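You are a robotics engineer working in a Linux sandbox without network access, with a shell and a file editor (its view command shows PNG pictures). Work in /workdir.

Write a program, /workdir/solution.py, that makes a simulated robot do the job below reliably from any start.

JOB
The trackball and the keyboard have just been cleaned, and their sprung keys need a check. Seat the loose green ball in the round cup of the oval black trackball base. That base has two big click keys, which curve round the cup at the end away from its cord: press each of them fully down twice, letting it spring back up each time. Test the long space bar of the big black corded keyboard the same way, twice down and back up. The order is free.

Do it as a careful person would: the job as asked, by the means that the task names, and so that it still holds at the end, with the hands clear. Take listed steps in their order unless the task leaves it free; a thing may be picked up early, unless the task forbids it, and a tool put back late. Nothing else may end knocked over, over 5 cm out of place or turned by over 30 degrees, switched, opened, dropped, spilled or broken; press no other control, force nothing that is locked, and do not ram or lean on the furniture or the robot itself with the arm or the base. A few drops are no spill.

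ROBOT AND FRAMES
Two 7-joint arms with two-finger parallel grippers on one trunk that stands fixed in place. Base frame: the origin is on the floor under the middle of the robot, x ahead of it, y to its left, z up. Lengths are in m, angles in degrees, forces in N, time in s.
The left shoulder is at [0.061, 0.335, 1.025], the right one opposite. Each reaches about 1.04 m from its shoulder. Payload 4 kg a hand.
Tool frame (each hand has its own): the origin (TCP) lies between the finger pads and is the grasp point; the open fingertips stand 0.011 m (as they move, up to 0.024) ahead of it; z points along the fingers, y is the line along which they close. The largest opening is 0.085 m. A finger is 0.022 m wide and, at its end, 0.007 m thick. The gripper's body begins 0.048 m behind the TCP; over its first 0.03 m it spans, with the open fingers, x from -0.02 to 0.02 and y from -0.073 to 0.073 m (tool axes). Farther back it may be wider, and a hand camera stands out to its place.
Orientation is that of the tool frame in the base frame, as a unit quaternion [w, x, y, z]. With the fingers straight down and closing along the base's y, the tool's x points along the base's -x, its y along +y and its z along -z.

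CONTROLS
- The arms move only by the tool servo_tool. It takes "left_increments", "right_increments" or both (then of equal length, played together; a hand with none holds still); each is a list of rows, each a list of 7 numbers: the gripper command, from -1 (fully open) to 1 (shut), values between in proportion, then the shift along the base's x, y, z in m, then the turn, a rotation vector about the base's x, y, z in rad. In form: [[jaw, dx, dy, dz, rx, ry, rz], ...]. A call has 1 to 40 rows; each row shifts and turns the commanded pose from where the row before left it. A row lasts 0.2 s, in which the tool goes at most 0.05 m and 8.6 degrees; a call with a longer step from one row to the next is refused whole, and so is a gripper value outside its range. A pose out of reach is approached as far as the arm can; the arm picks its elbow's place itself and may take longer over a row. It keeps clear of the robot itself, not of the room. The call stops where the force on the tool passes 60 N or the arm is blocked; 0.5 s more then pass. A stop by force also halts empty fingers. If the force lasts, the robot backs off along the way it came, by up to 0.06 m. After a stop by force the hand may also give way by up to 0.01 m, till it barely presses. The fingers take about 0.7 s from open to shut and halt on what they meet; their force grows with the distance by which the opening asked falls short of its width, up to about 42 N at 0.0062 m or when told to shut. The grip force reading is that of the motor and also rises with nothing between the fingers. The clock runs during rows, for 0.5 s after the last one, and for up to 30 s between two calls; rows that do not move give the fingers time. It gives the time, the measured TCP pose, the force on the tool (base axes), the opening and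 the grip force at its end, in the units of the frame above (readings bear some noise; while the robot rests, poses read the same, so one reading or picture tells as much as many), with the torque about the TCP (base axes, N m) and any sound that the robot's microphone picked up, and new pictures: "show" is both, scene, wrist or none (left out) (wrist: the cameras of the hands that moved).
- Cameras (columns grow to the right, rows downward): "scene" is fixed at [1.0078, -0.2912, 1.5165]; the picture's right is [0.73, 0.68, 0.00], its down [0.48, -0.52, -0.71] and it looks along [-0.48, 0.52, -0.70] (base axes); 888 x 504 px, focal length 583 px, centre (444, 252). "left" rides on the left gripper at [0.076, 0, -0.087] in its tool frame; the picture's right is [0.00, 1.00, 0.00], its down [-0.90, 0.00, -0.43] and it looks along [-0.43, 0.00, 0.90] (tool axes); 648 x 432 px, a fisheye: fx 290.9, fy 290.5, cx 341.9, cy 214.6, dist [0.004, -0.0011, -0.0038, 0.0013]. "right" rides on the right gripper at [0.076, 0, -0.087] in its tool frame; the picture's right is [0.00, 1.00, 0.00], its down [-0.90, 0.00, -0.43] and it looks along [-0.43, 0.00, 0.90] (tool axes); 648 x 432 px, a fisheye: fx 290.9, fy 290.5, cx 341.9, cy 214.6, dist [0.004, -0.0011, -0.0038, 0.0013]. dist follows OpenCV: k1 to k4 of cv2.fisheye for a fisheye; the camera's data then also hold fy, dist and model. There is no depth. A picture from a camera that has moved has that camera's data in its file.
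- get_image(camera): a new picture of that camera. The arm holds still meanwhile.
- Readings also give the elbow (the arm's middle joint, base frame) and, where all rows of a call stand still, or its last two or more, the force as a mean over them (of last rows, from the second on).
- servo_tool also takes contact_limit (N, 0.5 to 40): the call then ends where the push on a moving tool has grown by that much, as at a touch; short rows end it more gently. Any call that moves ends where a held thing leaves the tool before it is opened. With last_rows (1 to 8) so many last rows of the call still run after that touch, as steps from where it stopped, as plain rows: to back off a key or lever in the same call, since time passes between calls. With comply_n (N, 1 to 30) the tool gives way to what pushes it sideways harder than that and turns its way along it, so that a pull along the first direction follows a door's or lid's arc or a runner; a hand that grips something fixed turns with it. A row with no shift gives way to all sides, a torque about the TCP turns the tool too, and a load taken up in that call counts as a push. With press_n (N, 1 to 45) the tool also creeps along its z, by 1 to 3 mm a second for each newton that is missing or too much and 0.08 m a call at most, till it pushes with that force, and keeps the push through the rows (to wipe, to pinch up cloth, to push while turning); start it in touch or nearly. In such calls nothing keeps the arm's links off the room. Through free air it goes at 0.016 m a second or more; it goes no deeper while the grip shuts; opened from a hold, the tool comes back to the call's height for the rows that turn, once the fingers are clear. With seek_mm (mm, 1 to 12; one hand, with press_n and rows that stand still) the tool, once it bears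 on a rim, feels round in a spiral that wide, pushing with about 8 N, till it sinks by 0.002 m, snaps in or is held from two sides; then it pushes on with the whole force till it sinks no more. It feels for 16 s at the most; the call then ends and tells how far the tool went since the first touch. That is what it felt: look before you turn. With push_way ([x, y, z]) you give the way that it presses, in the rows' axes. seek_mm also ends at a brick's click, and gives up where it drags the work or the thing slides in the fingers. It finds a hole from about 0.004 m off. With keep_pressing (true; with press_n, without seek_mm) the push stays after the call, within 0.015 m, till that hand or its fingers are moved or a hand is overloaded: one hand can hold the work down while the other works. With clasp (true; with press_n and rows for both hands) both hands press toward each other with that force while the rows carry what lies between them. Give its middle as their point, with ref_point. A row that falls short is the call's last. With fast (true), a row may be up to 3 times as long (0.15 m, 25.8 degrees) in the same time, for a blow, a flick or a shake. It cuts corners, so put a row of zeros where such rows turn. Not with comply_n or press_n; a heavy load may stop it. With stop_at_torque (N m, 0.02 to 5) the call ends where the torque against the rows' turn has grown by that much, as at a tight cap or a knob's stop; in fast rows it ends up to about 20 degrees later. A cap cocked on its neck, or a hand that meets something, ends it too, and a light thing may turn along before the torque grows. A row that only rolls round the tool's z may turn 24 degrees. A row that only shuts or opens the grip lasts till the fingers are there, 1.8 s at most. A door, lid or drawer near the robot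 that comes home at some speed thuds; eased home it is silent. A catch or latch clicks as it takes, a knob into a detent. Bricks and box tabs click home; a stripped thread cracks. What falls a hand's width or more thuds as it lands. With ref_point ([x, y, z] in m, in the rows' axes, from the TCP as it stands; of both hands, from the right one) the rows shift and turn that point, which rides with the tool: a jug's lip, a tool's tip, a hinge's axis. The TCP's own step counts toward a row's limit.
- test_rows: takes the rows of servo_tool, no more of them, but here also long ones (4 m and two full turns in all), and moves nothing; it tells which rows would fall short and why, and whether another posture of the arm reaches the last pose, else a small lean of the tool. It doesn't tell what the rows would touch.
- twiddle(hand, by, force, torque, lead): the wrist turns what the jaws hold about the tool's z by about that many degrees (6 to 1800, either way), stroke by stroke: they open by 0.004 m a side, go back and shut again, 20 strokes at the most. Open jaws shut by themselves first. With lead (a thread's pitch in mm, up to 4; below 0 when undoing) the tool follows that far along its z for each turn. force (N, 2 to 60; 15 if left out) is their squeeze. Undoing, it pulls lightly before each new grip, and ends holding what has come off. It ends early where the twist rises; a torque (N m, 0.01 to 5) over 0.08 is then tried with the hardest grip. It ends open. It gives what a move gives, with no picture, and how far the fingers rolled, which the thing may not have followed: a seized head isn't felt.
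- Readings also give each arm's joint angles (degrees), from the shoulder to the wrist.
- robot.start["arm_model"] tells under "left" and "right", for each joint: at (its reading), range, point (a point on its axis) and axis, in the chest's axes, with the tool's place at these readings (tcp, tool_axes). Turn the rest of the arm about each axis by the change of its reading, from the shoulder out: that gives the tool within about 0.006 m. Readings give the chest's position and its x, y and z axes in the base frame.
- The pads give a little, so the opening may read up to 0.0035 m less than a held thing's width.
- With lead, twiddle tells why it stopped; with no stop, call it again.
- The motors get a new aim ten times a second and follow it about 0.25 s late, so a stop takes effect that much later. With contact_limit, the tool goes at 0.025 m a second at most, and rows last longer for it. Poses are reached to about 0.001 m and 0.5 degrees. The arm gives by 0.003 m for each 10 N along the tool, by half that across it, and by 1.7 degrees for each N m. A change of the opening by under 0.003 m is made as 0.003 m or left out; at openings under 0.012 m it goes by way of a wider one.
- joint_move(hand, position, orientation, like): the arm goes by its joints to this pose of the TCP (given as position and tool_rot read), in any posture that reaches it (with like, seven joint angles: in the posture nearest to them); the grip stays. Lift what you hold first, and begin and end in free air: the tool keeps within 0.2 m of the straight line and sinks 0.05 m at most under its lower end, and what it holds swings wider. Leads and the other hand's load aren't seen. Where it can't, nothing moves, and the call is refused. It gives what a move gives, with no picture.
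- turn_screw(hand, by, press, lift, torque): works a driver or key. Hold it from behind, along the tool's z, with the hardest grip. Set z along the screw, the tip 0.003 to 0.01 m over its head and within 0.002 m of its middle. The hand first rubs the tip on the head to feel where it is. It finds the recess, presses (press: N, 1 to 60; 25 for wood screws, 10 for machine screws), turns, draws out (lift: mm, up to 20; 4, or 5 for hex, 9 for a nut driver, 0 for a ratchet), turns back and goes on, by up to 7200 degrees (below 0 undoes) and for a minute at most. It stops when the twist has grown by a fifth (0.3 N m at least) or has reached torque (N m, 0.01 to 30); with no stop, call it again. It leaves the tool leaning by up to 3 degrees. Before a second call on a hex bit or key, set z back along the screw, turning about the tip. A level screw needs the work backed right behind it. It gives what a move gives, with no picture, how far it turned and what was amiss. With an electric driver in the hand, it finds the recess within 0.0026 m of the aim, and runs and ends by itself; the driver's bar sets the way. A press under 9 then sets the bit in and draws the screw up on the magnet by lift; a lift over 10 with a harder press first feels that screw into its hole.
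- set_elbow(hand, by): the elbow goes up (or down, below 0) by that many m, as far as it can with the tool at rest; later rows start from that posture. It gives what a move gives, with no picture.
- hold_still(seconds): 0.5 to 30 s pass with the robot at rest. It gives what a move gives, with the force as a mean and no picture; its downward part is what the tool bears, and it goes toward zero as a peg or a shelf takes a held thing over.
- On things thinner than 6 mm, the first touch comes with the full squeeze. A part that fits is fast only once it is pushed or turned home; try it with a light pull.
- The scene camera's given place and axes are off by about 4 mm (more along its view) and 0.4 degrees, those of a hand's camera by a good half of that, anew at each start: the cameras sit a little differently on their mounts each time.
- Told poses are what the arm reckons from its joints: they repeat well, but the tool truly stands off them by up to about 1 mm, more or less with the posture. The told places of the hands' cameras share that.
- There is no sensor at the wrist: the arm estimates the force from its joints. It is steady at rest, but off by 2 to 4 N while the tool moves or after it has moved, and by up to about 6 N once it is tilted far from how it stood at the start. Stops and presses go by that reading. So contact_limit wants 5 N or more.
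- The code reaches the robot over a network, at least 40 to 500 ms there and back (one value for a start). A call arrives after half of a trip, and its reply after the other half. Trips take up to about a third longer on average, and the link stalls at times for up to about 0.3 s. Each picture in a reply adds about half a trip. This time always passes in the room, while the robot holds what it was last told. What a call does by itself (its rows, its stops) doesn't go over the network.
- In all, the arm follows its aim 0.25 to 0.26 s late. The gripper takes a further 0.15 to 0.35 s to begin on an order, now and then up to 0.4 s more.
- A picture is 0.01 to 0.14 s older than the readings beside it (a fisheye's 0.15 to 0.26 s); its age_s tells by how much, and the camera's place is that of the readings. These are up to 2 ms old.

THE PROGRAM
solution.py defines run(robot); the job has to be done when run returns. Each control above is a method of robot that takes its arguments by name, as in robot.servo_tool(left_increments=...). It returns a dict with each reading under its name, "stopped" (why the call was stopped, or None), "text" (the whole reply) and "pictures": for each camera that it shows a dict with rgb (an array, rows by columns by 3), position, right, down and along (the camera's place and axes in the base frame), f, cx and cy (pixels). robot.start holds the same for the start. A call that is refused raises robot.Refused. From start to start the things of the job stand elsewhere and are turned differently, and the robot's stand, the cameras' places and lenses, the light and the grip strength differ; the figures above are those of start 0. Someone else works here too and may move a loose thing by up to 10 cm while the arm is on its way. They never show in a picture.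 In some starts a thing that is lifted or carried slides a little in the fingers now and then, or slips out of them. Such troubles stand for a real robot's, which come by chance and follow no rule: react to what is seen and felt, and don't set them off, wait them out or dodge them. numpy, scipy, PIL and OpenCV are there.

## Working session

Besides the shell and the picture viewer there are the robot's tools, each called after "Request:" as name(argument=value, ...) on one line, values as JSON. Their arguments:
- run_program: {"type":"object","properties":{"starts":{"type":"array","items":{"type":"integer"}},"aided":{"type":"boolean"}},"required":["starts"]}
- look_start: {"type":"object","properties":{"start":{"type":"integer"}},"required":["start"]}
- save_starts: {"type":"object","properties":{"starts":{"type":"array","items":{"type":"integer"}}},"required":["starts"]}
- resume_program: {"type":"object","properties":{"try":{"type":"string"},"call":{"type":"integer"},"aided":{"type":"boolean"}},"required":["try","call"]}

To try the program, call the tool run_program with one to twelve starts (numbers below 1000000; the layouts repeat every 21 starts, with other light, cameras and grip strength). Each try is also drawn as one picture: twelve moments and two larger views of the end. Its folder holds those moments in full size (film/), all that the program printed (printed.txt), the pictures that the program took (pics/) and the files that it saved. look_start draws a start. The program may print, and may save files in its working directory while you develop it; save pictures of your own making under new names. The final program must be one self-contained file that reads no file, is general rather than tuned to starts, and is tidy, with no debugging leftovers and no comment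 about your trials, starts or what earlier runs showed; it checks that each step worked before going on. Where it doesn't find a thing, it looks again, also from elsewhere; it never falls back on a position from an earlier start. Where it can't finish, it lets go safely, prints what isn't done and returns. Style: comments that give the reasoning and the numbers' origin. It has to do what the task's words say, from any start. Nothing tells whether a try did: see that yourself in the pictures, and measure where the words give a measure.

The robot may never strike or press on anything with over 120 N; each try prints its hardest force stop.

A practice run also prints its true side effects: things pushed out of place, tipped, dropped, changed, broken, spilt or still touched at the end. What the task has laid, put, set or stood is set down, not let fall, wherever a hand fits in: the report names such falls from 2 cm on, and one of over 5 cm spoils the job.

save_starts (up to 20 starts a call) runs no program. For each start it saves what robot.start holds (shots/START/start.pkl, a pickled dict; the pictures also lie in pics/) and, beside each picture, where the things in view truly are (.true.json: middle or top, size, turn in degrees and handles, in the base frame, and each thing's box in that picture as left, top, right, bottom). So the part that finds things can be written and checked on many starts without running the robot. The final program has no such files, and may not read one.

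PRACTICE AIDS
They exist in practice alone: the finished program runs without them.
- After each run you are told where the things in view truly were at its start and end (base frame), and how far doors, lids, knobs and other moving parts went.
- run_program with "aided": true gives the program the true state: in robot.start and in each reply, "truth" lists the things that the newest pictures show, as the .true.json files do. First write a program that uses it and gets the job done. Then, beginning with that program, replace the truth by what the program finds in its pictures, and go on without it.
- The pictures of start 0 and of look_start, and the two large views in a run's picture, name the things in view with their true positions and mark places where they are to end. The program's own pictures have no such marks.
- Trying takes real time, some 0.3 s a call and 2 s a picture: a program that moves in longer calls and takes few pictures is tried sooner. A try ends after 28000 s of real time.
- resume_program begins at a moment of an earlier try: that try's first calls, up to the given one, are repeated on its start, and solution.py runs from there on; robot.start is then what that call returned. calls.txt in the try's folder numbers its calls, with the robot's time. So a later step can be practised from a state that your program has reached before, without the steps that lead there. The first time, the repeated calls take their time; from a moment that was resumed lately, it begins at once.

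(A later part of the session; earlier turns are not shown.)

Request:
run_program(starts=[7,9,10,12], aided=true)

```text
start 7: the program ran to its end; ended at 123 s after 69 calls; force stops 0; side effects: none; picture: runs/016_start7/film.png
truly, at the start (base frame, m): trackball ball middle [0.502, 0.323, 0.791], turned 29.0 degrees; trackball cup top [0.923, 0.172, 0.775], turned -45.0 degrees; right click key middle [0.913, 0.127, 0.783], slid to -0.0 (shut 0.0, open 0.001); left click key middle [0.877, 0.173, 0.783], slid to -0.0 (shut 0.0, open 0.001); space key middle [0.522, 0.43, 0.788], slid to -0.0 (shut 0.0, open 0.004); alt key middle [0.473, 0.482, 0.788], slid to -0.0 (shut 0.0, open 0.004); letter v key middle [0.521, 0.459, 0.789], slid to -0.0 (shut 0.0, open 0.004); letter b key middle [0.534, 0.445, 0.789], slid to -0.0 (shut 0.0, open 0.004); letter c key middle [0.508, 0.473, 0.789], slid to -0.0 (shut 0.0, open 0.004); letter n key middle [0.548, 0.431, 0.789], slid to -0.0 (shut 0.0, open 0.004); system key middle [0.457, 0.5, 0.788], slid to -0.0 (shut 0.0, open 0.004); letter x key middle [0.495, 0.487, 0.789], slid to -0.0 (shut 0.0, open 0.004); letter m key middle [0.561, 0.418, 0.789], slid to -0.0 (shut 0.0, open 0.004); second alt key middle [0.571, 0.379, 0.788], slid to -0.0 (shut 0.0, open 0.004); letter z key middle [0.482, 0.501, 0.789], slid to -0.0 (shut 0.0, open 0.004); comma key middle [0.574, 0.404, 0.789], slid to -0.0 (shut 0.0, open 0.004)
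truly, at the end (base frame, m): trackball ball middle [0.923, 0.173, 0.802], turned 16.0 degrees; trackball cup top [0.923, 0.172, 0.775], turned -45.0 degrees; right click key middle [0.913, 0.127, 0.783], slid to -0.0 (shut 0.0, open 0.001); left click key middle [0.877, 0.173, 0.783], slid to -0.0 (shut 0.0, open 0.001); space key middle [0.522, 0.43, 0.788], slid to -0.0 (shut 0.0, open 0.004); control key middle [0.44, 0.517, 0.788], slid to -0.0 (shut 0.0, open 0.004); system key middle [0.457, 0.499, 0.788], slid to -0.0 (shut 0.0, open 0.004); shift key middle [0.461, 0.523, 0.789], slid to -0.0 (shut 0.0, open 0.004); alt key middle [0.473, 0.482, 0.788], slid to -0.0 (shut 0.0, open 0.004); caps key middle [0.471, 0.54, 0.79], slid to -0.0 (shut 0.0, open 0.004); letter z key middle [0.482, 0.501, 0.789], slid to -0.0 (shut 0.0, open 0.004); letter a key middle [0.489, 0.521, 0.79], slid to -0.0 (shut 0.0, open 0.004); letter x key middle [0.495, 0.487, 0.789], slid to -0.0 (shut 0.0, open 0.004); tab key middle [0.483, 0.555, 0.791], slid to -0.0 (shut 0.0, open 0.004); letter s key middle [0.502, 0.507, 0.79], slid to -0.0 (shut 0.0, open 0.004); letter q key middle [0.5, 0.537, 0.791], slid to -0.0 (shut 0.0, open 0.004)
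truly, parts that move: right click key slides from 0 (shut) to 1 (open) mm: -0 at the start, -0 to -0 on the way, -0 at the end; left click key slides from 0 (shut) to 1 (open) mm: -0 at the start, -0 to -0 on the way, -0 at the end; space key slides from 0 (shut) to 4 (open) mm: -0 at the start, -0 to -0 on the way, -0 at the end; alt key slides from 0 (shut) to 4 (open) mm: -0 at the start, -0 to -0 on the way, -0 at the end; letter v key slides from 0 (shut) to 4 (open) mm: -0 at the start, -0 to -0 on the way, -0 at the end; letter b key slides from 0 (shut) to 4 (open) mm: -0 at the start, -0 to -0 on the way, -0 at the end; letter c key slides from 0 (shut) to 4 (open) mm: -0 at the start, -0 to -0 on the way, -0 at the end; letter n key slides from 0 (shut) to 4 (open) mm: -0 at the start, -0 to -0 on the way, -0 at the end
done: space bar pressed twice
done: left click key pressed twice
NOT DONE: right click key pressed twice: the left hand fell short of [0.901 0.124 0.865]
done: ball seated
done: hands clear

start 9: the program ran to its end; ended at 135 s after 69 calls; force stops 0; side effects: none; picture: runs/016_start9/film.png
truly, at the start (base frame, m): trackball ball middle [0.507, 0.315, 0.791], turned 43.0 degrees; trackball cup top [0.923, 0.172, 0.775], turned -45.0 degrees; right click key middle [0.913, 0.127, 0.783], slid to -0.0 (shut 0.0, open 0.001); left click key middle [0.877, 0.173, 0.783], slid to -0.0 (shut 0.0, open 0.001); space key middle [0.522, 0.43, 0.788], slid to -0.0 (shut 0.0, open 0.004); alt key middle [0.473, 0.482, 0.788], slid to -0.0 (shut 0.0, open 0.004); system key middle [0.457, 0.499, 0.788], slid to -0.0 (shut 0.0, open 0.004); letter x key middle [0.495, 0.487, 0.789], slid to -0.0 (shut 0.0, open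 0.004); letter z key middle [0.482, 0.5, 0.789], slid to -0.0 (shut 0.0, open 0.004); letter c key middle [0.508, 0.473, 0.789], slid to -0.0 (shut 0.0, open 0.004); control key middle [0.44, 0.517, 0.788], slid to -0.0 (shut 0.0, open 0.004); letter v key middle [0.521, 0.459, 0.789], slid to -0.0 (shut 0.0, open 0.004); shift key middle [0.461, 0.523, 0.789], slid to -0.0 (shut 0.0, open 0.004); letter s key middle [0.503, 0.507, 0.79], slid to -0.0 (shut 0.0, open 0.004); letter d key middle [0.516, 0.493, 0.79], slid to -0.0 (shut 0.0, open 0.004); letter a key middle [0.489, 0.52, 0.79], slid to -0.0 (shut 0.0, open 0.004)
truly, at the end (base frame, m): trackball ball middle [0.923, 0.172, 0.802], turned 36.0 degrees; trackball cup top [0.923, 0.172, 0.775], turned -45.0 degrees; right click key middle [0.913, 0.127, 0.783], slid to -0.0 (shut 0.0, open 0.001); left click key middle [0.877, 0.173, 0.783], slid to -0.0 (shut 0.0, open 0.001); space key middle [0.522, 0.43, 0.788], slid to -0.0 (shut 0.0, open 0.004); control key middle [0.44, 0.517, 0.788], slid to -0.0 (shut 0.0, open 0.004); system key middle [0.457, 0.499, 0.788], slid to -0.0 (shut 0.0, open 0.004); shift key middle [0.461, 0.523, 0.789], slid to -0.0 (shut 0.0, open 0.004); alt key middle [0.473, 0.482, 0.788], slid to -0.0 (shut 0.0, open 0.004); caps key middle [0.471, 0.539, 0.79], slid to -0.0 (shut 0.0, open 0.004); letter z key middle [0.482, 0.5, 0.789], slid to -0.0 (shut 0.0, open 0.004); letter a key middle [0.489, 0.52, 0.79], slid to -0.0 (shut 0.0, open 0.004); tab key middle [0.484, 0.554, 0.791], slid to -0.0 (shut 0.0, open 0.004); letter x key middle [0.495, 0.487, 0.789], slid to -0.0 (shut 0.0, open 0.004); letter s key middle [0.503, 0.507, 0.79], slid to -0.0 (shut 0.0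, open 0.004); letter q key middle [0.5, 0.537, 0.791], slid to -0.0 (shut 0.0, open 0.004)
truly, parts that move: right click key slides from 0 (shut) to 1 (open) mm: -0 at the start, -0 to -0 on the way, -0 at the end; left click key slides from 0 (shut) to 1 (open) mm: -0 at the start, -0 to -0 on the way, -0 at the end; space key slides from 0 (shut) to 4 (open) mm: -0 at the start, -0 to -0 on the way, -0 at the end; alt key slides from 0 (shut) to 4 (open) mm: -0 at the start, -0 to -0 on the way, -0 at the end; system key slides from 0 (shut) to 4 (open) mm: -0 at the start, -0 to -0 on the way, -0 at the end; letter x key slides from 0 (shut) to 4 (open) mm: -0 at the start, -0 to -0 on the way, -0 at the end; letter z key slides from 0 (shut) to 4 (open) mm: -0 at the start, -0 to -0 on the way, -0 at the end; letter c key slides from 0 (shut) to 4 (open) mm: -0 at the start, -0 to -0 on the way, -0 at the end
done: space bar pressed twice
done: left click key pressed twice
done: right click key pressed twice
done: ball seated
done: hands clear

start 10: the program ran to its end; ended at 130 s after 68 calls; force stops 0; side effects: none; picture: runs/016_start10/film.png
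truly, at the start (base frame, m): trackball ball middle [0.493, 0.264, 0.791], turned -65.0 degrees; trackball cup top [0.888, 0.137, 0.775], turned -45.0 degrees; right click key middle [0.877, 0.091, 0.783], slid to -0.0 (shut 0.0, open 0.001); left click key middle [0.841, 0.138, 0.783], slid to -0.0 (shut 0.0, open 0.001); space key middle [0.487, 0.395, 0.788], slid to -0.0 (shut 0.0, open 0.004); letter v key middle [0.486, 0.424, 0.789], slid to -0.0 (shut 0.0, open 0.004); letter c key middle [0.473, 0.438, 0.789], slid to -0.0 (shut 0.0, open 0.004); letter f key middle [0.493, 0.444, 0.79], slid to -0.0 (shut 0.0, open 0.004); letter g key middle [0.506, 0.43, 0.79], slid to -0.0 (shut 0.0, open 0.004); letter b key middle [0.499, 0.41, 0.789], slid to -0.0 (shut 0.0, open 0.004); letter d key middle [0.48, 0.458, 0.79], slid to -0.0 (shut 0.0, open 0.004); letter x key middle [0.46, 0.451, 0.789], slid to -0.0 (shut 0.0, open 0.004); letter r key middle [0.504, 0.46, 0.791], slid to -0.0 (shut 0.0, open 0.004); letter t key middle [0.517, 0.447, 0.791], slid to -0.0 (shut 0.0, open 0.004); letter h key middle [0.519, 0.416, 0.79], slid to -0.0 (shut 0.0, open 0.004); letter s key middle [0.467, 0.471, 0.79], slid to -0.0 (shut 0.0, open 0.004)
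truly, at the end (base frame, m): trackball ball middle [0.889, 0.137, 0.802], turned -91.0 degrees; trackball cup top [0.888, 0.137, 0.775], turned -45.0 degrees; right click key middle [0.878, 0.092, 0.783], slid to -0.0 (shut 0.0, open 0.001); left click key middle [0.842, 0.138, 0.783], slid to -0.0 (shut 0.0, open 0.001); space key middle [0.487, 0.395, 0.788], slid to -0.0 (shut 0.0, open 0.004); control key middle [0.405, 0.481, 0.788], slid to -0.0 (shut 0.0, open 0.004); shift key middle [0.425, 0.488, 0.789], slid to -0.0 (shut 0.0, open 0.004); system key middle [0.421, 0.464, 0.788], slid to -0.0 (shut 0.0, open 0.004); caps key middle [0.436, 0.504, 0.79], slid to -0.0 (shut 0.0, open 0.004); alt key middle [0.438, 0.447, 0.788], slid to -0.0 (shut 0.0, open 0.004); tab key middle [0.448, 0.519, 0.791], slid to -0.0 (shut 0.0, open 0.004); letter z key middle [0.447, 0.465, 0.789], slid to -0.0 (shut 0.0, open 0.004); letter a key middle [0.454, 0.485, 0.79], slid to -0.0 (shut 0.0, open 0.004); backtick key middle [0.459, 0.536, 0.792], slid to -0.0 (shut 0.0, open 0.004); letter q key middle [0.465, 0.502, 0.791], slid to -0.0 (shut 0.0, open 0.004); letter x key middle [0.46, 0.451, 0.789], slid to -0.0 (shut 0.0, open 0.004)
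truly, parts that move: right click key slides from 0 (shut) to 1 (open) mm: -0 at the start, -0 to -0 on the way, -0 at the end; left click key slides from 0 (shut) to 1 (open) mm: -0 at the start, -0 to -0 on the way, -0 at the end; space key slides from 0 (shut) to 4 (open) mm: -0 at the start, -0 to -0 on the way, -0 at the end; letter v key slides from 0 (shut) to 4 (open) mm: -0 at the start, -0 to -0 on the way, -0 at the end; letter c key slides from 0 (shut) to 4 (open) mm: -0 at the start, -0 to -0 on the way, -0 at the end; letter f key slides from 0 (shut) to 4 (open) mm: -0 at the start, -0 to -0 on the way, -0 at the end; letter g key slides from 0 (shut) to 4 (open) mm: -0 at the start, -0 to -0 on the way, -0 at the end; letter b key slides from 0 (shut) to 4 (open) mm: -0 at the start, -0 to -0 on the way, -0 at the end
done: space bar pressed twice
done: left click key pressed twice
done: right click key pressed twice
done: ball seated
done: hands clear

start 12: the program ran to its end; ended at 142 s after 70 calls; force stops 0; side effects: none; picture: runs/016_start12/film.png
truly, at the start (base frame, m): trackball ball middle [0.568, 0.129, 0.791], turned 100.0 degrees; trackball cup top [0.674, -0.532, 0.775], turned -90.0 degrees; right click key middle [0.635, -0.556, 0.783], slid to -0.0 (shut 0.0, open 0.001); left click key middle [0.642, -0.498, 0.783], slid to -0.0 (shut 0.0, open 0.001); space key middle [0.574, -0.065, 0.788], slid to -0.0 (shut 0.0, open 0.004); alt key middle [0.575, 0.006, 0.788], slid to -0.0 (shut 0.0, open 0.004); system key middle [0.576, 0.03, 0.788], slid to -0.0 (shut 0.0, open 0.004); letter v key middle [0.593, -0.044, 0.789], slid to -0.0 (shut 0.0, open 0.004); letter c key middle [0.594, -0.025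, 0.789], slid to -0.0 (shut 0.0, open 0.004); control key middle [0.577, 0.054, 0.788], slid to -0.0 (shut 0.0, open 0.004); letter b key middle [0.593, -0.063, 0.789], slid to -0.0 (shut 0.0, open 0.004); letter x key middle [0.594, -0.006, 0.789], slid to -0.0 (shut 0.0, open 0.004); letter n key middle [0.592, -0.082, 0.789], slid to -0.0 (shut 0.0, open 0.004); letter z key middle [0.595, 0.013, 0.789], slid to -0.0 (shut 0.0, open 0.004); second alt key middle [0.572, -0.137, 0.788], slid to -0.0 (shut 0.0, open 0.004); letter m key middle [0.592, -0.101, 0.789], slid to -0.0 (shut 0.0, open 0.004)
truly, at the end (base frame, m): trackball ball middle [0.675, -0.531, 0.802], turned 15.0 degrees; trackball cup top [0.674, -0.532, 0.775], turned -90.0 degrees; right click key middle [0.635, -0.556, 0.783], slid to -0.0 (shut 0.0, open 0.001); left click key middle [0.642, -0.498, 0.783], slid to -0.0 (shut 0.0, open 0.001); space key middle [0.574, -0.065, 0.788], slid to -0.0 (shut 0.0, open 0.004); memory key middle [0.428, 0.504, 0.721], slid to -0.0 (shut 0.0, open 0.001); preset four key middle [0.428, 0.519, 0.721], slid to -0.0 (shut 0.0, open 0.001); wrist rest middle [0.533, -0.516, 0.769], turned -97.0 degrees; preset three key middle [0.428, 0.535, 0.721], slid to -0.0 (shut 0.0, open 0.001); preset two key middle [0.428, 0.55, 0.721], slid to -0.0 (shut 0.0, open 0.001); preset one key middle [0.428, 0.566, 0.721], slid to -0.0 (shut 0.0, open 0.001); desk down key middle [0.428, 0.581, 0.721], slid to -0.0 (shut 0.0, open 0.001); desk up key middle [0.428, 0.597, 0.721], slid to -0.0 (shut 0.0, open 0.001); silver laptop lid middle [0.096, -0.782, 0.877], turned to 106.0 degrees (shut 0.0, open 125.0); keypad enter key middle [0.576, -0.354, 0.788], slid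 to -0.0 (shut 0.0, open 0.004)
truly, parts that move: right click key slides from 0 (shut) to 1 (open) mm: -0 at the start, -0 to -0 on the way, -0 at the end; left click key slides from 0 (shut) to 1 (open) mm: -0 at the start, -0 to -0 on the way, -0 at the end; space key slides from 0 (shut) to 4 (open) mm: -0 at the start, -0 to -0 on the way, -0 at the end; alt key slides from 0 (shut) to 4 (open) mm: -0 at the start, -0 to -0 on the way, -0 at the end; system key slides from 0 (shut) to 4 (open) mm: -0 at the start, -0 to -0 on the way, -0 at the end; letter v key slides from 0 (shut) to 4 (open) mm: -0 at the start, -0 to -0 on the way, -0 at the end; letter c key slides from 0 (shut) to 4 (open) mm: -0 at the start, -0 to -0 on the way, -0 at the end; control key slides from 0 (shut) to 4 (open) mm: -0 at the start, -0 to -0 on the way, -0 at the end
done: space bar pressed twice
done: left click key pressed twice
done: right click key pressed twice
done: ball seated
done: hands clear
```

```bash
cd /workdir && cat src.py
```

```text
"""Seat the trackball's ball and press its two click keys and the keyboard's space bar twice each.

Order: space bar, click keys, ball. The keyboard comes first because its lettering calibrates the hand
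camera and touching the bar gives the desk's height; the ball comes last so that nothing disturbs it.
Lengths are in m and angles in rad. A pose is (x, y, z, yaw) in the base frame.
"""
import itertools

import cv2
import numpy as np
from scipy import ndimage
from scipy.optimize import least_squares, minimize
from scipy.spatial import cKDTree
from scipy.spatial.transform import Rotation

UP = np.array([0.0, 0.0, 1.0])

# The robot, from its data sheet.
CAMERA_MOUNT = np.array([0.076, 0.0, -0.087])  # hand camera in the tool frame
FINGERS_IN_CAMERA = np.array([0.0, -0.43, 0.9])  # the tool's z in that camera's axes (right, down, along)
SHUT_TIP = np.array([0.0, 0.0, 0.024])         # the end of the shut fingers in the tool frame
FINGER_HALF_WIDTH, FINGER_THICKNESS = 0.011, 0.007
OPEN, SHUT, FULL_OPENING = -1.0, 1.0, 0.085
MAX_ROWS = 40                                  # of one call
TOUCH = 5.0                                    # N; just clear of the force reading's 2 to 4 N error in motion

# The things, by their measured dimensions. Heights count from the surface they stand on.
BALL_RADIUS = 0.0275
# Keyboard frame: origin in the middle of the space bar's top, x along the bar, y toward the back rows.
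KEY_PITCH = 0.019
KEY_SLOPE = 0.056                              # the key tops rise by 3.2 degrees toward the back
LEGEND_SHIFT = 0.0014                          # the lettering sits this far behind a key's middle
SPACE_HEIGHT, SPACE_TRAVEL = 0.029, 0.004
KEYBOARD_LOW, KEYBOARD_HIGH = np.array([-0.135, -0.018]), np.array([0.303, 0.116])  # corners of the case
# Trackball frame: origin on the desk under the cup, x toward the cord.
CUP_RADIUS, RIM_HEIGHT, CUP_FLOOR = 0.029, 0.036, 0.011
RING_RADIUS, RING_HEIGHT = 0.0357, 0.031       # the seam between the cup's ring and the domed shell
OVAL_AXES, OVAL_SHIFT, OVAL_HEIGHT = (0.092, 0.064), 0.011, 0.014  # the shell's outer edge

USUAL_DESK = 0.75        # only the level on which the first search begins; the true one is measured
SEARCH_RANGE = 0.9       # round the middle of a picture; about an arm's reach
HOVER = 0.049            # over a key between strokes; a row may be 0.05 m long
HELD = np.array([0.0, 0.0, 0.008])  # the ball's middle in the tool frame: the pads reach 1 cm past it
TRAVEL_HEIGHT = 0.11     # of the TCP over the desk between steps: the fingertips pass well over all three things


class Failed(Exception):
    """A step that could not be done or confirmed."""


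# ---------------------------------------------------------------------------------------------- geometry

def wrap(angle):
    return (angle + np.pi) % (2 * np.pi) - np.pi


def heading(angle):
    return np.array([np.cos(angle), np.sin(angle), 0.0])


def placed(points, pose):
    """Points of a thing's own frame, in the base frame."""
    return np.asarray(points, float) @ Rotation.from_euler("z", pose[3]).as_matrix().T + pose[:3]


def seen_from(pose, points):
    """Points of the base frame, in a thing's own frame."""
    return (np.asarray(points, float) - pose[:3]) @ Rotation.from_euler("z", pose[3]).as_matrix()


def peaks(score, spacing, least):
    """Rows and columns of the local maxima above `least`, best first."""
    rows, cols = np.nonzero((score == ndimage.maximum_filter(score, spacing)) & (score > least))
    order = np.argsort(-score[rows, cols])
    return rows[order], cols[order]


class View:
    """One picture with its camera's geometry (pinhole or OpenCV fisheye).

    `error` is the camera's mounting error in its own axes: a shift, then a rotation vector.
    """

    def __init__(self, picture, error=np.zeros(6)):
        self.picture = picture
        self.rgb = np.asarray(picture["rgb"], np.float32)
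        self.focal = np.array([picture["f"], picture.get("fy", picture["f"])], float)
        self.centre = np.array([picture["cx"], picture["cy"]], float)
        self.dist = picture["dist"] if picture.get("model") == "fisheye" else None
        self.correct(error)

    def correct(self, error):
        told = np.array([self.picture[k] for k in ("right", "down", "along")], float)
        self.position = np.array(self.picture["position"], float) + error[:3] @ told
        self.axes = Rotation.from_rotvec(error[3:]).as_matrix().T @ told

    def _stretch(self, angle):
        return 1 + sum(k * angle ** (2 * i + 2) for i, k in enumerate(self.dist))

    def project(self, points):
        local = (np.asarray(points, float) - self.position) @ self.axes.T
        side, depth = local[..., :2], local[..., 2:]
        if self.dist is None:
            return self.centre + self.focal * side / np.maximum(depth, 1e-3)
        radius = np.linalg.norm(side, axis=-1, keepdims=True) + 1e-12
        angle = np.arctan2(radius, depth)
        return self.centre + self.focal * side / radius * angle * self._stretch(angle)

    def rays(self, pixels):
        side = (np.asarray(pixels, float) - self.centre) / self.focal
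        radius = np.linalg.norm(side, axis=-1, keepdims=True) + 1e-12
        if self.dist is None:
            angle = np.arctan(radius)
        else:
            angle = radius / self._stretch(radius / self._stretch(radius))
        return np.concatenate([side / radius * np.sin(angle), np.cos(angle)], -1) @ self.axes

    def at_height(self, points, z):
        """Where the sight lines through these points pass the height z."""
        way = np.asarray(points, float) - self.position
        return self.position + way * (z - self.position[2]) / way[..., 2:]

    def aim(self, z):
        """Where the middle of the picture lies at the height z."""
        return self.at_height(self.position + self.axes[2], z)

    def from_above(self, middle, half, cell):
        """The picture as a map of the level square round `middle`: colours, places, and what is in view."""
        x, y = np.meshgrid(*[np.arange(-half, half, cell)] * 2)
        places = np.asarray(middle, float) + np.stack([x, y, np.zeros_like(x)], -1)
        pixels = self.project(places).astype(np.float32)
        flat = cv2.remap(self.rgb, pixels[..., 0], pixels[..., 1], cv2.INTER_LINEAR,
                         borderMode=cv2.BORDER_REPLICATE)
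        return flat, places, np.all((pixels > 3) & (pixels < np.array(self.rgb.shape[1::-1]) - 4), axis=-1)


# ------------------------------------------------------------------------------------ finding the keyboard

def legend_layout():
    """The lettering of a full-size ANSI keyboard (every key but the blank space bar) in its own frame."""
    def keys(first, count, step=1.0):
        return [first + step * i for i in range(count)]
    # Row -> middles of its keys, in key widths from the left edge; the space bar's is at 6.875.
    rows = {0: keys(0.625, 3, 1.25) + keys(10.625, 4, 1.25) + keys(15.75, 3) + [19.5, 21],
            0.5: [22],
            1: [1.125] + keys(2.75, 10) + [13.625, 16.75] + keys(19, 3),
            2: [0.875] + keys(2.25, 11) + [13.875] + keys(19, 3),
            2.5: [22],
            3: [0.75] + keys(2, 12) + [14.25] + keys(15.75, 3) + keys(19, 3),
            4: keys(0.5, 13) + [14] + keys(15.75, 3) + keys(19, 4),
            5.25: [0.5] + keys(2.5, 4) + keys(7, 4) + keys(11.5, 4) + keys(15.75, 3)}
    return np.array([[(x - 6.875) * KEY_PITCH, y * KEY_PITCH + LEGEND_SHIFT, y * KEY_PITCH * KEY_SLOPE]
                     for y, xs in rows.items() for x in xs])


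LEGENDS = legend_layout()
# Of the 103 legends. A laptop's keys, which lack the number pad and lie otherwise, match about half.
ENOUGH_LEGENDS = 76


def legend_spots(view, middle, half, cell):
    """White marks of a letter's size (about 6 mm) on a dark ground, as points on the level of `middle`."""
    flat, places, seen = view.from_above(middle, half, cell)
    white = flat.min(axis=2)
    mark, around = (cv2.GaussianBlur(white, (0, 0), size / cell) for size in (0.0028, 0.007))
    ground = ndimage.minimum_filter(mark, int(KEY_PITCH / cell))
    rows, cols = peaks((mark - around) * (seen & (mark > 1.6 * ground)), int(0.012 / cell) | 1, 4)
    return places[rows[:1500], cols[:1500]]


def fit_legends(view, spots, pose):
    """Pull the layout onto the spots. Gives the pose, the legends that found a spot, and their spots."""
    tree, level = cKDTree(spots[:, :2]), spots[0, 2]
    for tolerance in (0.007, 0.005, 0.004, 0.004):  # under half a key, so no legend takes its neighbour's
        gaps, nearest = tree.query(view.at_height(placed(LEGENDS, pose), level)[:, :2])
        legends, matches = LEGENDS[gaps < tolerance], spots[nearest[gaps < tolerance]]
        if len(legends) < 10:
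            break
        pose = least_squares(lambda p: 1000 * (view.at_height(placed(legends, p), level) - matches).ravel(),
                             pose, loss="soft_l1", x_scale=0.01).x
    return pose, legends, matches


def find_keyboard(view, middle, half):
    """The pose at which most legends match, searched round `middle`, and how many do."""
    best, most = None, 0
    spots = legend_spots(view, middle, half, 0.002)
    if len(spots) < 30:
        return best, most
    # Along the rows the spots repeat at 1, 2 and 3 pitches. The repeat's direction gives the yaw, and
    # its length, against the true pitch, how far the keys lie above or below the level of the map.
    pairs = cKDTree(spots).query_pairs(3.9 * KEY_PITCH, output_type="ndarray")
    gaps = (spots[pairs[:, 0]] - spots[pairs[:, 1]])[:, :2]
    tree = cKDTree(np.vstack([gaps, -gaps]))
    pitch, yaw = np.meshgrid(KEY_PITCH * np.exp(np.arange(-0.25, 0.25, 0.01)), np.radians(np.arange(0, 180, 0.5)))
    step = pitch[..., None] * np.stack([np.cos(yaw), np.sin(yaw)], -1)
    votes = sum(tree.query_ball_point(k * step, 0.002, return_length=True) for k in (1, 2, 3))
    votes = ndimage.gaussian_filter(votes.astype(float), 1.5, mode=("wrap", "nearest"))
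    for repeat in list(zip(*peaks(votes, 9, 15)))[:6]:
        z = view.position[2] + (middle[2] - view.position[2]) * KEY_PITCH / pitch[repeat]
        for turn in (yaw[repeat], yaw[repeat] - np.pi):
            # Each pairing of a spot with a legend votes for a place of the space bar, in 3 mm cells.
            origins = view.at_height(spots, z)[:, None] - placed(LEGENDS, np.array([0, 0, 0, turn]))
            origins = origins.reshape(-1, 3)[:, :2]
            corner = origins.min(axis=0)
            cells = ((origins - corner) / 0.003).astype(int)
            counts = np.zeros(cells.max(axis=0) + 1, np.float32)
            np.add.at(counts, tuple(cells.T), 1)
            for cell in list(zip(*peaks(cv2.GaussianBlur(counts, (0, 0), 1), 5, 1)))[:3]:
                guess = np.array([*(corner + 0.003 * (np.array(cell) + 0.5)), z - LEGENDS[:, 2].mean(), turn])
                pose, legends, _ = fit_legends(view, spots, guess)
                if len(legends) > most:
                    best, most = pose, len(legends)
    # A fit that is off by whole keys along the rows still matches two thirds, so try those shifts too.
    for shift in (-2, -1, 1, 2) if most else ():
        guess = np.array([*placed([shift * KEY_PITCH, 0, 0], best), best[3]])
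        pose, legends, _ = fit_legends(view, spots, guess)
        if len(legends) > most:
            best, most = pose, len(legends)
    return best, most


def calibrate(views, pose):
    """The keyboard's pose and the hand camera's mounting error, from views with the hand turned differently.

    The error turns with the hand and the keyboard does not, which tells the two apart. Both are None
    if a view doesn't show the lettering at about this pose.
    """
    sightings = []
    for view in views:
        spots = legend_spots(view, placed(LEGENDS.mean(axis=0), pose), 0.26, 0.0006)
        _, legends, matches = fit_legends(view, spots, pose)
        if len(legends) < 30:
            return None, None
        sightings.append((view, legends, view.project(matches)))
    expected = np.array([0.0025] * 3 + [0.005] * 3)  # the size of the error that the data sheet gives

    def misfit(x):
        pixels = []
        for view, legends, seen in sightings:
            view.correct(x[4:])
            pixels.append((view.project(placed(legends, x[:4])) - seen).ravel())
        return np.concatenate(pixels + [3 * x[4:] / expected])
    x = least_squares(misfit, np.concatenate([pose, np.zeros(6)]), loss="soft_l1", x_scale=0.01).x
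    return x[:4], x[4:]


def keyboard_still_at(view, pose):
    """Whether the part of the lettering that this view shows fits the pose as well as it fits anywhere."""
    middle = placed(LEGENDS.mean(axis=0), pose)
    spots = legend_spots(view, middle, 0.35, 0.002)
    if len(spots) < 30:
        return False
    fitted, legends, _ = fit_legends(view, spots, pose)
    print("DBG still", fitted - pose, len(legends), find_keyboard(view, middle, 0.35)[1])
    return (np.linalg.norm(fitted[:2] - pose[:2]) < 0.004  # of the 6 mm that the fingers may be off
            and len(legends) >= max(30, 0.9 * find_keyboard(view, middle, 0.35)[1]))


# ---------------------------------------------------------------------------------------- finding the ball

def greenness(rgb):
    """How far green exceeds red and blue, as a share of itself, so that the light level drops out."""
    smooth = cv2.GaussianBlur(rgb, (0, 0), 0.8)
    return (smooth[..., 1] - np.maximum(smooth[..., 0], smooth[..., 2])) / (smooth[..., 1] + 15)


def green_outlines(view):
    """The outlines of the green patches, each cut halfway between its own colour and its ground's."""
    green = greenness(view.rgb)
    seeds, _ = ndimage.label(green > 0.115)  # the ball's green is about 0.2; grey under a colour cast, below 0.1
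    for label, box in enumerate(ndimage.find_objects(seeds), 1):
        box = tuple(slice(max(s.start - 8, 0), s.stop + 8) for s in box)
        seed, near = seeds[box] == label, green[box]
        if seed.sum() < 40 or np.percentile(near[seed], 75) < 0.14:
            continue
        patches, _ = ndimage.label(near > (np.median(near[seed]) + np.median(near[~seed])) / 2)
        patch = (patches == 1 + np.argmax(np.bincount(patches[seed], minlength=2)[1:])).astype(np.uint8)
        for outline in cv2.findContours(patch, cv2.RETR_EXTERNAL, cv2.CHAIN_APPROX_NONE)[0]:
            yield outline[:, 0] + [box[1].start, box[0].start]


def find_balls(view):
    """Round green patches as (the ball's middle, judged by its size; share of the circle seen), roundest first."""
    found, pixel = [], 1 / view.focal[0]
    for outline in green_outlines(view):
        # The sight lines round a ball form a cone. Fingers and highlights bite into the outline, so of
        # many cones through three lines take the one that has most lines on it and few outside it.
        rays = view.rays(outline)
        picks = rays[np.random.default_rng(0).integers(len(rays), size=(300, 3))]
< truncated lines 292-627 >
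... if found is not None:
                    return found
        raise Failed(f"the {name} was not found within reach")

    # ---- exact places, from close by

    def inspect_keyboard(self, rough):
        """The keyboard's pose from three views, which also calibrate the hand's camera."""
        hand = self.hand
        # From 0.27 m over its middle the whole keyboard is in the picture, so no fit can be off by a key.
        middle = placed(LEGENDS.mean(axis=0), rough)
        first = hand.look_at(middle, 0.27, rough[3] + np.pi / 2)
        pose, count = find_keyboard(first, middle, 0.5)
        print("DBG kb", pose, count)
        if count < ENOUGH_LEGENDS:
            return None
        # Two more over the letters, half a turn apart; the hand ends in the one that twists its wrist less.
        letters = placed([0, 1.5 * KEY_PITCH, 0], pose)
        rolls = sorted((pose[3], pose[3] + np.pi), key=lambda r: -abs(wrap(r - hand.bearing(letters))))
        pose, error = calibrate([first] + [hand.look_at(letters, 0.21, roll) for roll in rolls], pose)
        if pose is not None:
            hand.camera_error, self.desk = error, pose[2] - SPACE_HEIGHT
            print("DBG cal", pose, error)
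        return pose

    def base_in(self, view, rough):
        """The base's pose, if this close view shows its outline and the seams of its keys near `rough`."""
        pose, fit = find_base(view, np.array([*rough[:2], self.desk]), 0.2)
        seams = 0 if pose is None else line_support(view, edge_field(view.rgb), placed(SEAMS, pose))
        print("DBG base", pose, fit, seams)
        return pose if fit > BASE_FROM_CLOSE and seams > SEAMS_FROM_CLOSE else None

    def inspect_base(self, rough):
        # A slanting view shows the dome's edges better than a steep one; glare may hide them from one side.
        cup = np.array([*rough[:2], self.desk + RIM_HEIGHT])
        for distance, turn in ((0.22, 0), (0.28, 0.5)):
            pose = self.base_in(self.hand.look_at(cup, distance, self.hand.bearing(cup) + turn, least=15), rough)
            if pose is not None:
                return pose
        return None

    def inspect_ball(self, rough):
        return self.spot_ball(self.hand.look_at(rough, 0.24))

    def measure_base(self):
        self.base = self.find("trackball base", self.base, self.spot_base, self.inspect_base)

    # ---- the keys

    def press(self, top):
        """One stroke on the key that the shut fingers meet with the TCP at about `top`, right below it.

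        Gives how far below `top` it ended, or None unless the key clicked and then stopped the finger.
        """
        hand = self.hand
        hand.go(top + 0.012 * UP, speed=0.05, within=0.002)  # twice the doubt about the key's height
        # A click key's travel is hardly more than the arm's 1 mm of unsteadiness, so it chatters under a
        # finger that bounces or lingers: creep down, then leave at once with the longest row there is.
        down, lift, still = ([0, 0, z, 0, 0, 0] for z in (-0.0008, HOVER, 0))
        reply = hand.play([down] * (MAX_ROWS - 3) + [lift, still, still], contact_limit=TOUCH, last_rows=3)
        print("DBG press", reply["stopped"], reply.get("heard"), "a touch" in reply["text"], round(1000 * (top[2] + HOVER - hand.position[2]), 1))
        if "click" in reply.get("heard", "") and "a touch" in reply["text"]:
            return top[2] + HOVER - hand.position[2]
        return None

    def press_twice(self, aims):
        """Two good strokes, going on to the next aim after a miss. Gives the depth of the last.

        A key clicks anew only after it has come back up, so the second click also proves its spring.
        """
        strokes_done = 0
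        for top in aims:
            while (depth := self.press(top)) is not None:
                strokes_done += 1
                if strokes_done == 2:
                    return depth
        raise Failed(f"only {strokes_done} of the 2 strokes could be confirmed")

    def space_bar_aims(self):
        """Each time anew: measure the keyboard, bring the shut fingers over the bar, give the TCP's place on it."""
        hand = self.hand
        for along in (0, 0.015, -0.015):  # near the middle, where the long bar doesn't tilt
            hand.grip(OPEN)
            self.keyboard = self.find("keyboard", self.keyboard, self.spot_keyboard, self.inspect_keyboard)
            hand.grip(SHUT)
            # The last view left the fingers closing across the bar, where they are 14 mm thick. Set 3 mm toward
            # its free front edge, they may be 6 mm off before they graze the next row of keys.
            top, lean = hand.pose_for(placed([along, -0.003, 0], self.keyboard), SHUT_TIP, hand.roll)
            hand.go(top + HOVER * UP, lean=lean)
            # Should it have been moved meanwhile, the stroke would meet other keys: look once more.
            if keyboard_still_at(hand.view(), self.keyboard):
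                yield top

    def test_space_bar(self):
        too_high = self.press_twice(self.space_bar_aims()) - SPACE_TRAVEL
        # Views from above can't tell a low keyboard from a low camera, but the touch does.
        self.desk -= too_high
        self.hand.camera_error[:3] += too_high * FINGERS_IN_CAMERA
        print("DBG desk", self.desk)

    def click_key_aims(self, side):
        """The same for the click key on that side (1 or -1) of the base's long axis."""
        hand = self.hand
        for share in (0.5, 0.65, 0.4):
            self.measure_base()
            hand.grip(SHUT)
            # Each key spans 90 to 180 degrees from the cord; it is some 35 mm wide at 140, and with the
            # fingertips' middle on the key's, their corners stay 6 mm from the ring and from the edge.
            spot = placed(shell_point(side * np.radians(140), share), self.base)
            roll = hand.bearing(spot)
            top, lean = hand.pose_for(spot, SHUT_TIP, roll, least=15)
            top += FINGER_HALF_WIDTH * np.sin(np.linalg.norm(lean)) * UP  # leaning fingers land on their edge
            hand.go(top + HOVER * UP, roll, lean)
            yield top

    def test_click_key(self, side):
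        self.press_twice(self.click_key_aims(side))

    # ---- the ball

    def seat(self):
        """Where the ball's middle is when it sits in the cup."""
        return np.array([*self.base[:2], self.desk + CUP_FLOOR + BALL_RADIUS])

    def holding(self):
        # The pads give, so the opening reads up to 3.5 mm under the ball's width.
        return self.hand.jaw == SHUT and abs(self.hand.width - 2 * BALL_RADIUS) < 0.005

    def room(self, points):
        """The level distance from each point to the trackball base or the keyboard."""
        x, y, _ = seen_from(self.base, points).T
        room = np.hypot(x, y) - oval_radius(np.arctan2(y, x))
        if self.keyboard is not None:
            local = seen_from(self.keyboard, points)[:, :2]
            room = np.minimum(room, np.linalg.norm(local - np.clip(local, KEYBOARD_LOW, KEYBOARD_HIGH), axis=1))
        return room

    def grasp_roll(self):
        """The roll that leaves the open fingers most room beside the ball; past 4 cm, the least twisted."""
        bearing = self.hand.bearing(self.ball)

        def merit(roll):
            finger = (FULL_OPENING / 2 + FINGER_THICKNESS) * heading(roll + np.pi / 2)
            return min(self.room([self.ball + finger, self.ball - finger]).min(), 0.04) - 0.005 * abs(roll - bearing)
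        return max(bearing + np.radians(np.arange(-90, 91, 5)), key=merit)

    def pick_ball(self):
        """Take the ball from above. False if the fingers don't hold it."""
        hand = self.hand
        hand.grip(OPEN)
        seen = None
        # The ball may be moved or still roll, so the hand goes down only after two pictures agree.
        for _ in range(12):
            self.ball = self.find("ball", self.ball, self.spot_ball, self.inspect_ball) if seen is None else seen
            roll = self.grasp_roll()
            place, lean = hand.pose_for(self.ball, HELD, roll)
            hand.go(place + 2 * BALL_RADIUS * UP, roll, lean)  # the fingertips are 2 cm over the ball
            seen = self.spot_ball(hand.view())
            print("DBG ball", self.ball, seen)
            if seen is not None and np.linalg.norm(seen - self.ball) < 0.003:
                break
        else:
            raise Failed("the ball does not come to rest")
        self.ball = seen
        place, lean = hand.pose_for(self.ball, HELD, roll)
        if hand.glide(place, roll, lean, speed=0.025, contact_limit=TOUCH + 2) and hand.position[2] > place[2] + 0.003:
            return False
        hand.grip(SHUT)
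        return self.holding()

    def route(self):
        """The corners of the ball's shortest way to the cup that leads round the keyboard, not over its keys."""
        if self.keyboard is None:
            return []
        (left, front), (right, back) = KEYBOARD_LOW - 0.045, KEYBOARD_HIGH + 0.045  # the ball's radius and a margin
        ring = placed([[left, front, 0], [right, front, 0], [right, back, 0], [left, back, 0]], self.keyboard)
        ways = [[]] + [[ring[(first + turn * i) % 4] for i in range(count)]
                       for first in range(4) for turn in (1, -1) for count in (1, 2, 3)]

        def cost(way):
            points = seen_from(self.keyboard, [self.ball, *way, self.seat()])[:, :2]
            track = np.concatenate([np.linspace(a, b, 50) for a, b in zip(points, points[1:])])
            over_keys = np.all((track > KEYBOARD_LOW - 0.02) & (track < KEYBOARD_HIGH + 0.02), axis=1).sum()
            return over_keys + np.linalg.norm(np.diff(points, axis=0), axis=1).sum()
        return min(ways, key=cost)

    def carry_to(self, point, height, roll=None, speed=0.08):
        """Bring the held ball over a point, its underside that high over the desk. False if it is lost."""
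        goal = np.array([*point[:2], self.desk + BALL_RADIUS + height])
        roll = self.hand.bearing(goal) if roll is None else roll
        place, lean = self.hand.pose_for(goal, HELD, roll)
        stopped = self.hand.glide(place, roll, lean, speed)
        return not stopped and self.holding()

    def carry_ball(self):
        """Carry the ball over the cup, low enough that a slip does no harm. False if it is lost."""
        low = self.ball[2] - BALL_RADIUS - self.desk + 0.02  # passes over the 11 mm wrist rest
        high = RIM_HEIGHT + 0.012
        corners = [self.ball] + self.route()
        back = (corners[-1] - self.seat()) * [1, 1, 0]
        beside = self.seat() + back * min(1, 0.12 / np.linalg.norm(back))  # just clear of the base's shell
        if not (self.carry_to(self.ball, low, self.hand.roll, speed=0.04)
                and all(self.carry_to(point, low) for point in corners[1:] + [beside])
                and self.carry_to(beside, high)):
            return False
        # The base is loose too: see that it still stands there.
        pose = self.base_in(self.hand.view(), self.base)
        if pose is None or np.linalg.norm(pose[:2] - self.base[:2]) > 0.008:
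            self.measure_base()
        return self.carry_to(self.seat(), high)

    def held_at(self):
        """Where the ball sits in the tool frame by the hand's camera, for it may have slid in the fingers."""
        hand = self.hand
        for middle, _ in find_balls(hand.view()):
            offset = (middle - hand.position) @ hand.axes
            print("DBG held", offset.round(4))
            if np.linalg.norm(offset - HELD) < BALL_RADIUS:
                return offset * [1, 0, 1]  # the fingers centre it along y
        return HELD

    def set_down(self, depth):
        """Lower the held ball, by `depth` at most, till it or the fingertips touch; then ease the grip."""
        hand = self.hand
        hand.glide(hand.position - depth * UP, speed=0.01, contact_limit=TOUCH)
        if self.holding():
            print("DBG set down", hand.position)
            hand.go(hand.position + 0.0015 * UP)  # unload the fingers, lest they drag what they stand on
        hand.grip(1 - 2 * (2 * BALL_RADIUS + 0.012) / FULL_OPENING)  # 6 mm a side: they still fence the ball in

    def lower_ball(self):
        # The cup is too narrow for the fingers. They land on its rim with the ball already 15 mm down
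        # in it, and it slides home over the last centimetre.
        hand, roll = self.hand, self.hand.bearing(self.seat())
        place, lean = hand.pose_for(self.seat(), self.held_at(), roll)
        if not hand.glide(place + 0.025 * UP, roll, lean, speed=0.025, contact_limit=TOUCH + 2) and self.holding():
            print("DBG place", place)
            self.set_down(0.028)

    def let_go(self):
        """Leave the hand empty, open and over the things, without letting the ball fall."""
        if self.holding():
            self.set_down(self.hand.position[2] - self.desk)
        self.rise()
        self.hand.grip(OPEN)

    def ball_seated(self):
        """Whether a close picture shows the ball on the cup's axis and down in it."""
        seat = self.seat()
        view = self.hand.look_at(seat, 0.2, least=15)
        # Perched anywhere else on the base it would be 2 cm or more off this sight line; its size gives
        # its height to about 1 cm.
        for middle, _ in find_balls(view):
            print("DBG seated", middle - seat, view.at_height(middle, seat[2]) - seat)
        return any(np.linalg.norm(view.at_height(middle, seat[2]) - seat) < 0.008 and abs(middle[2] - seat[2]) < 0.02
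                   for middle, _ in find_balls(view))

    def seat_ball(self):
        if self.base is None:
            self.measure_base()
        for _ in range(6):
            carried = self.pick_ball() and self.carry_ball()
            if carried:
                self.lower_ball()
            else:
                print("DBG lost")
            self.ball = self.hand.position + self.hand.axes @ HELD
            self.ball[2] = self.desk + BALL_RADIUS  # if it got away, the search begins under the hand
            self.let_go()
            if carried and self.ball_seated():
                return
        raise Failed("the ball did not end in the cup")

    def finish(self):
        self.let_go()
        self.hand.park()


def run(robot):
    job = Job(robot)
    try:
        job.survey()
    except (Failed, robot.Refused) as trouble:
        print(f"NOT DONE: the whole job: {trouble}")
        return
    steps = {"space bar pressed twice": job.test_space_bar,
             "left click key pressed twice": lambda: job.test_click_key(1),
             "right click key pressed twice": lambda: job.test_click_key(-1),
             "ball seated": job.seat_ball,
             "hands clear": job.finish}
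    for name, step in steps.items():
        try:
            step()
            print(f"done: {name}")
        except (Failed, robot.Refused) as trouble:
            print(f"NOT DONE: {name}: {trouble}")
```

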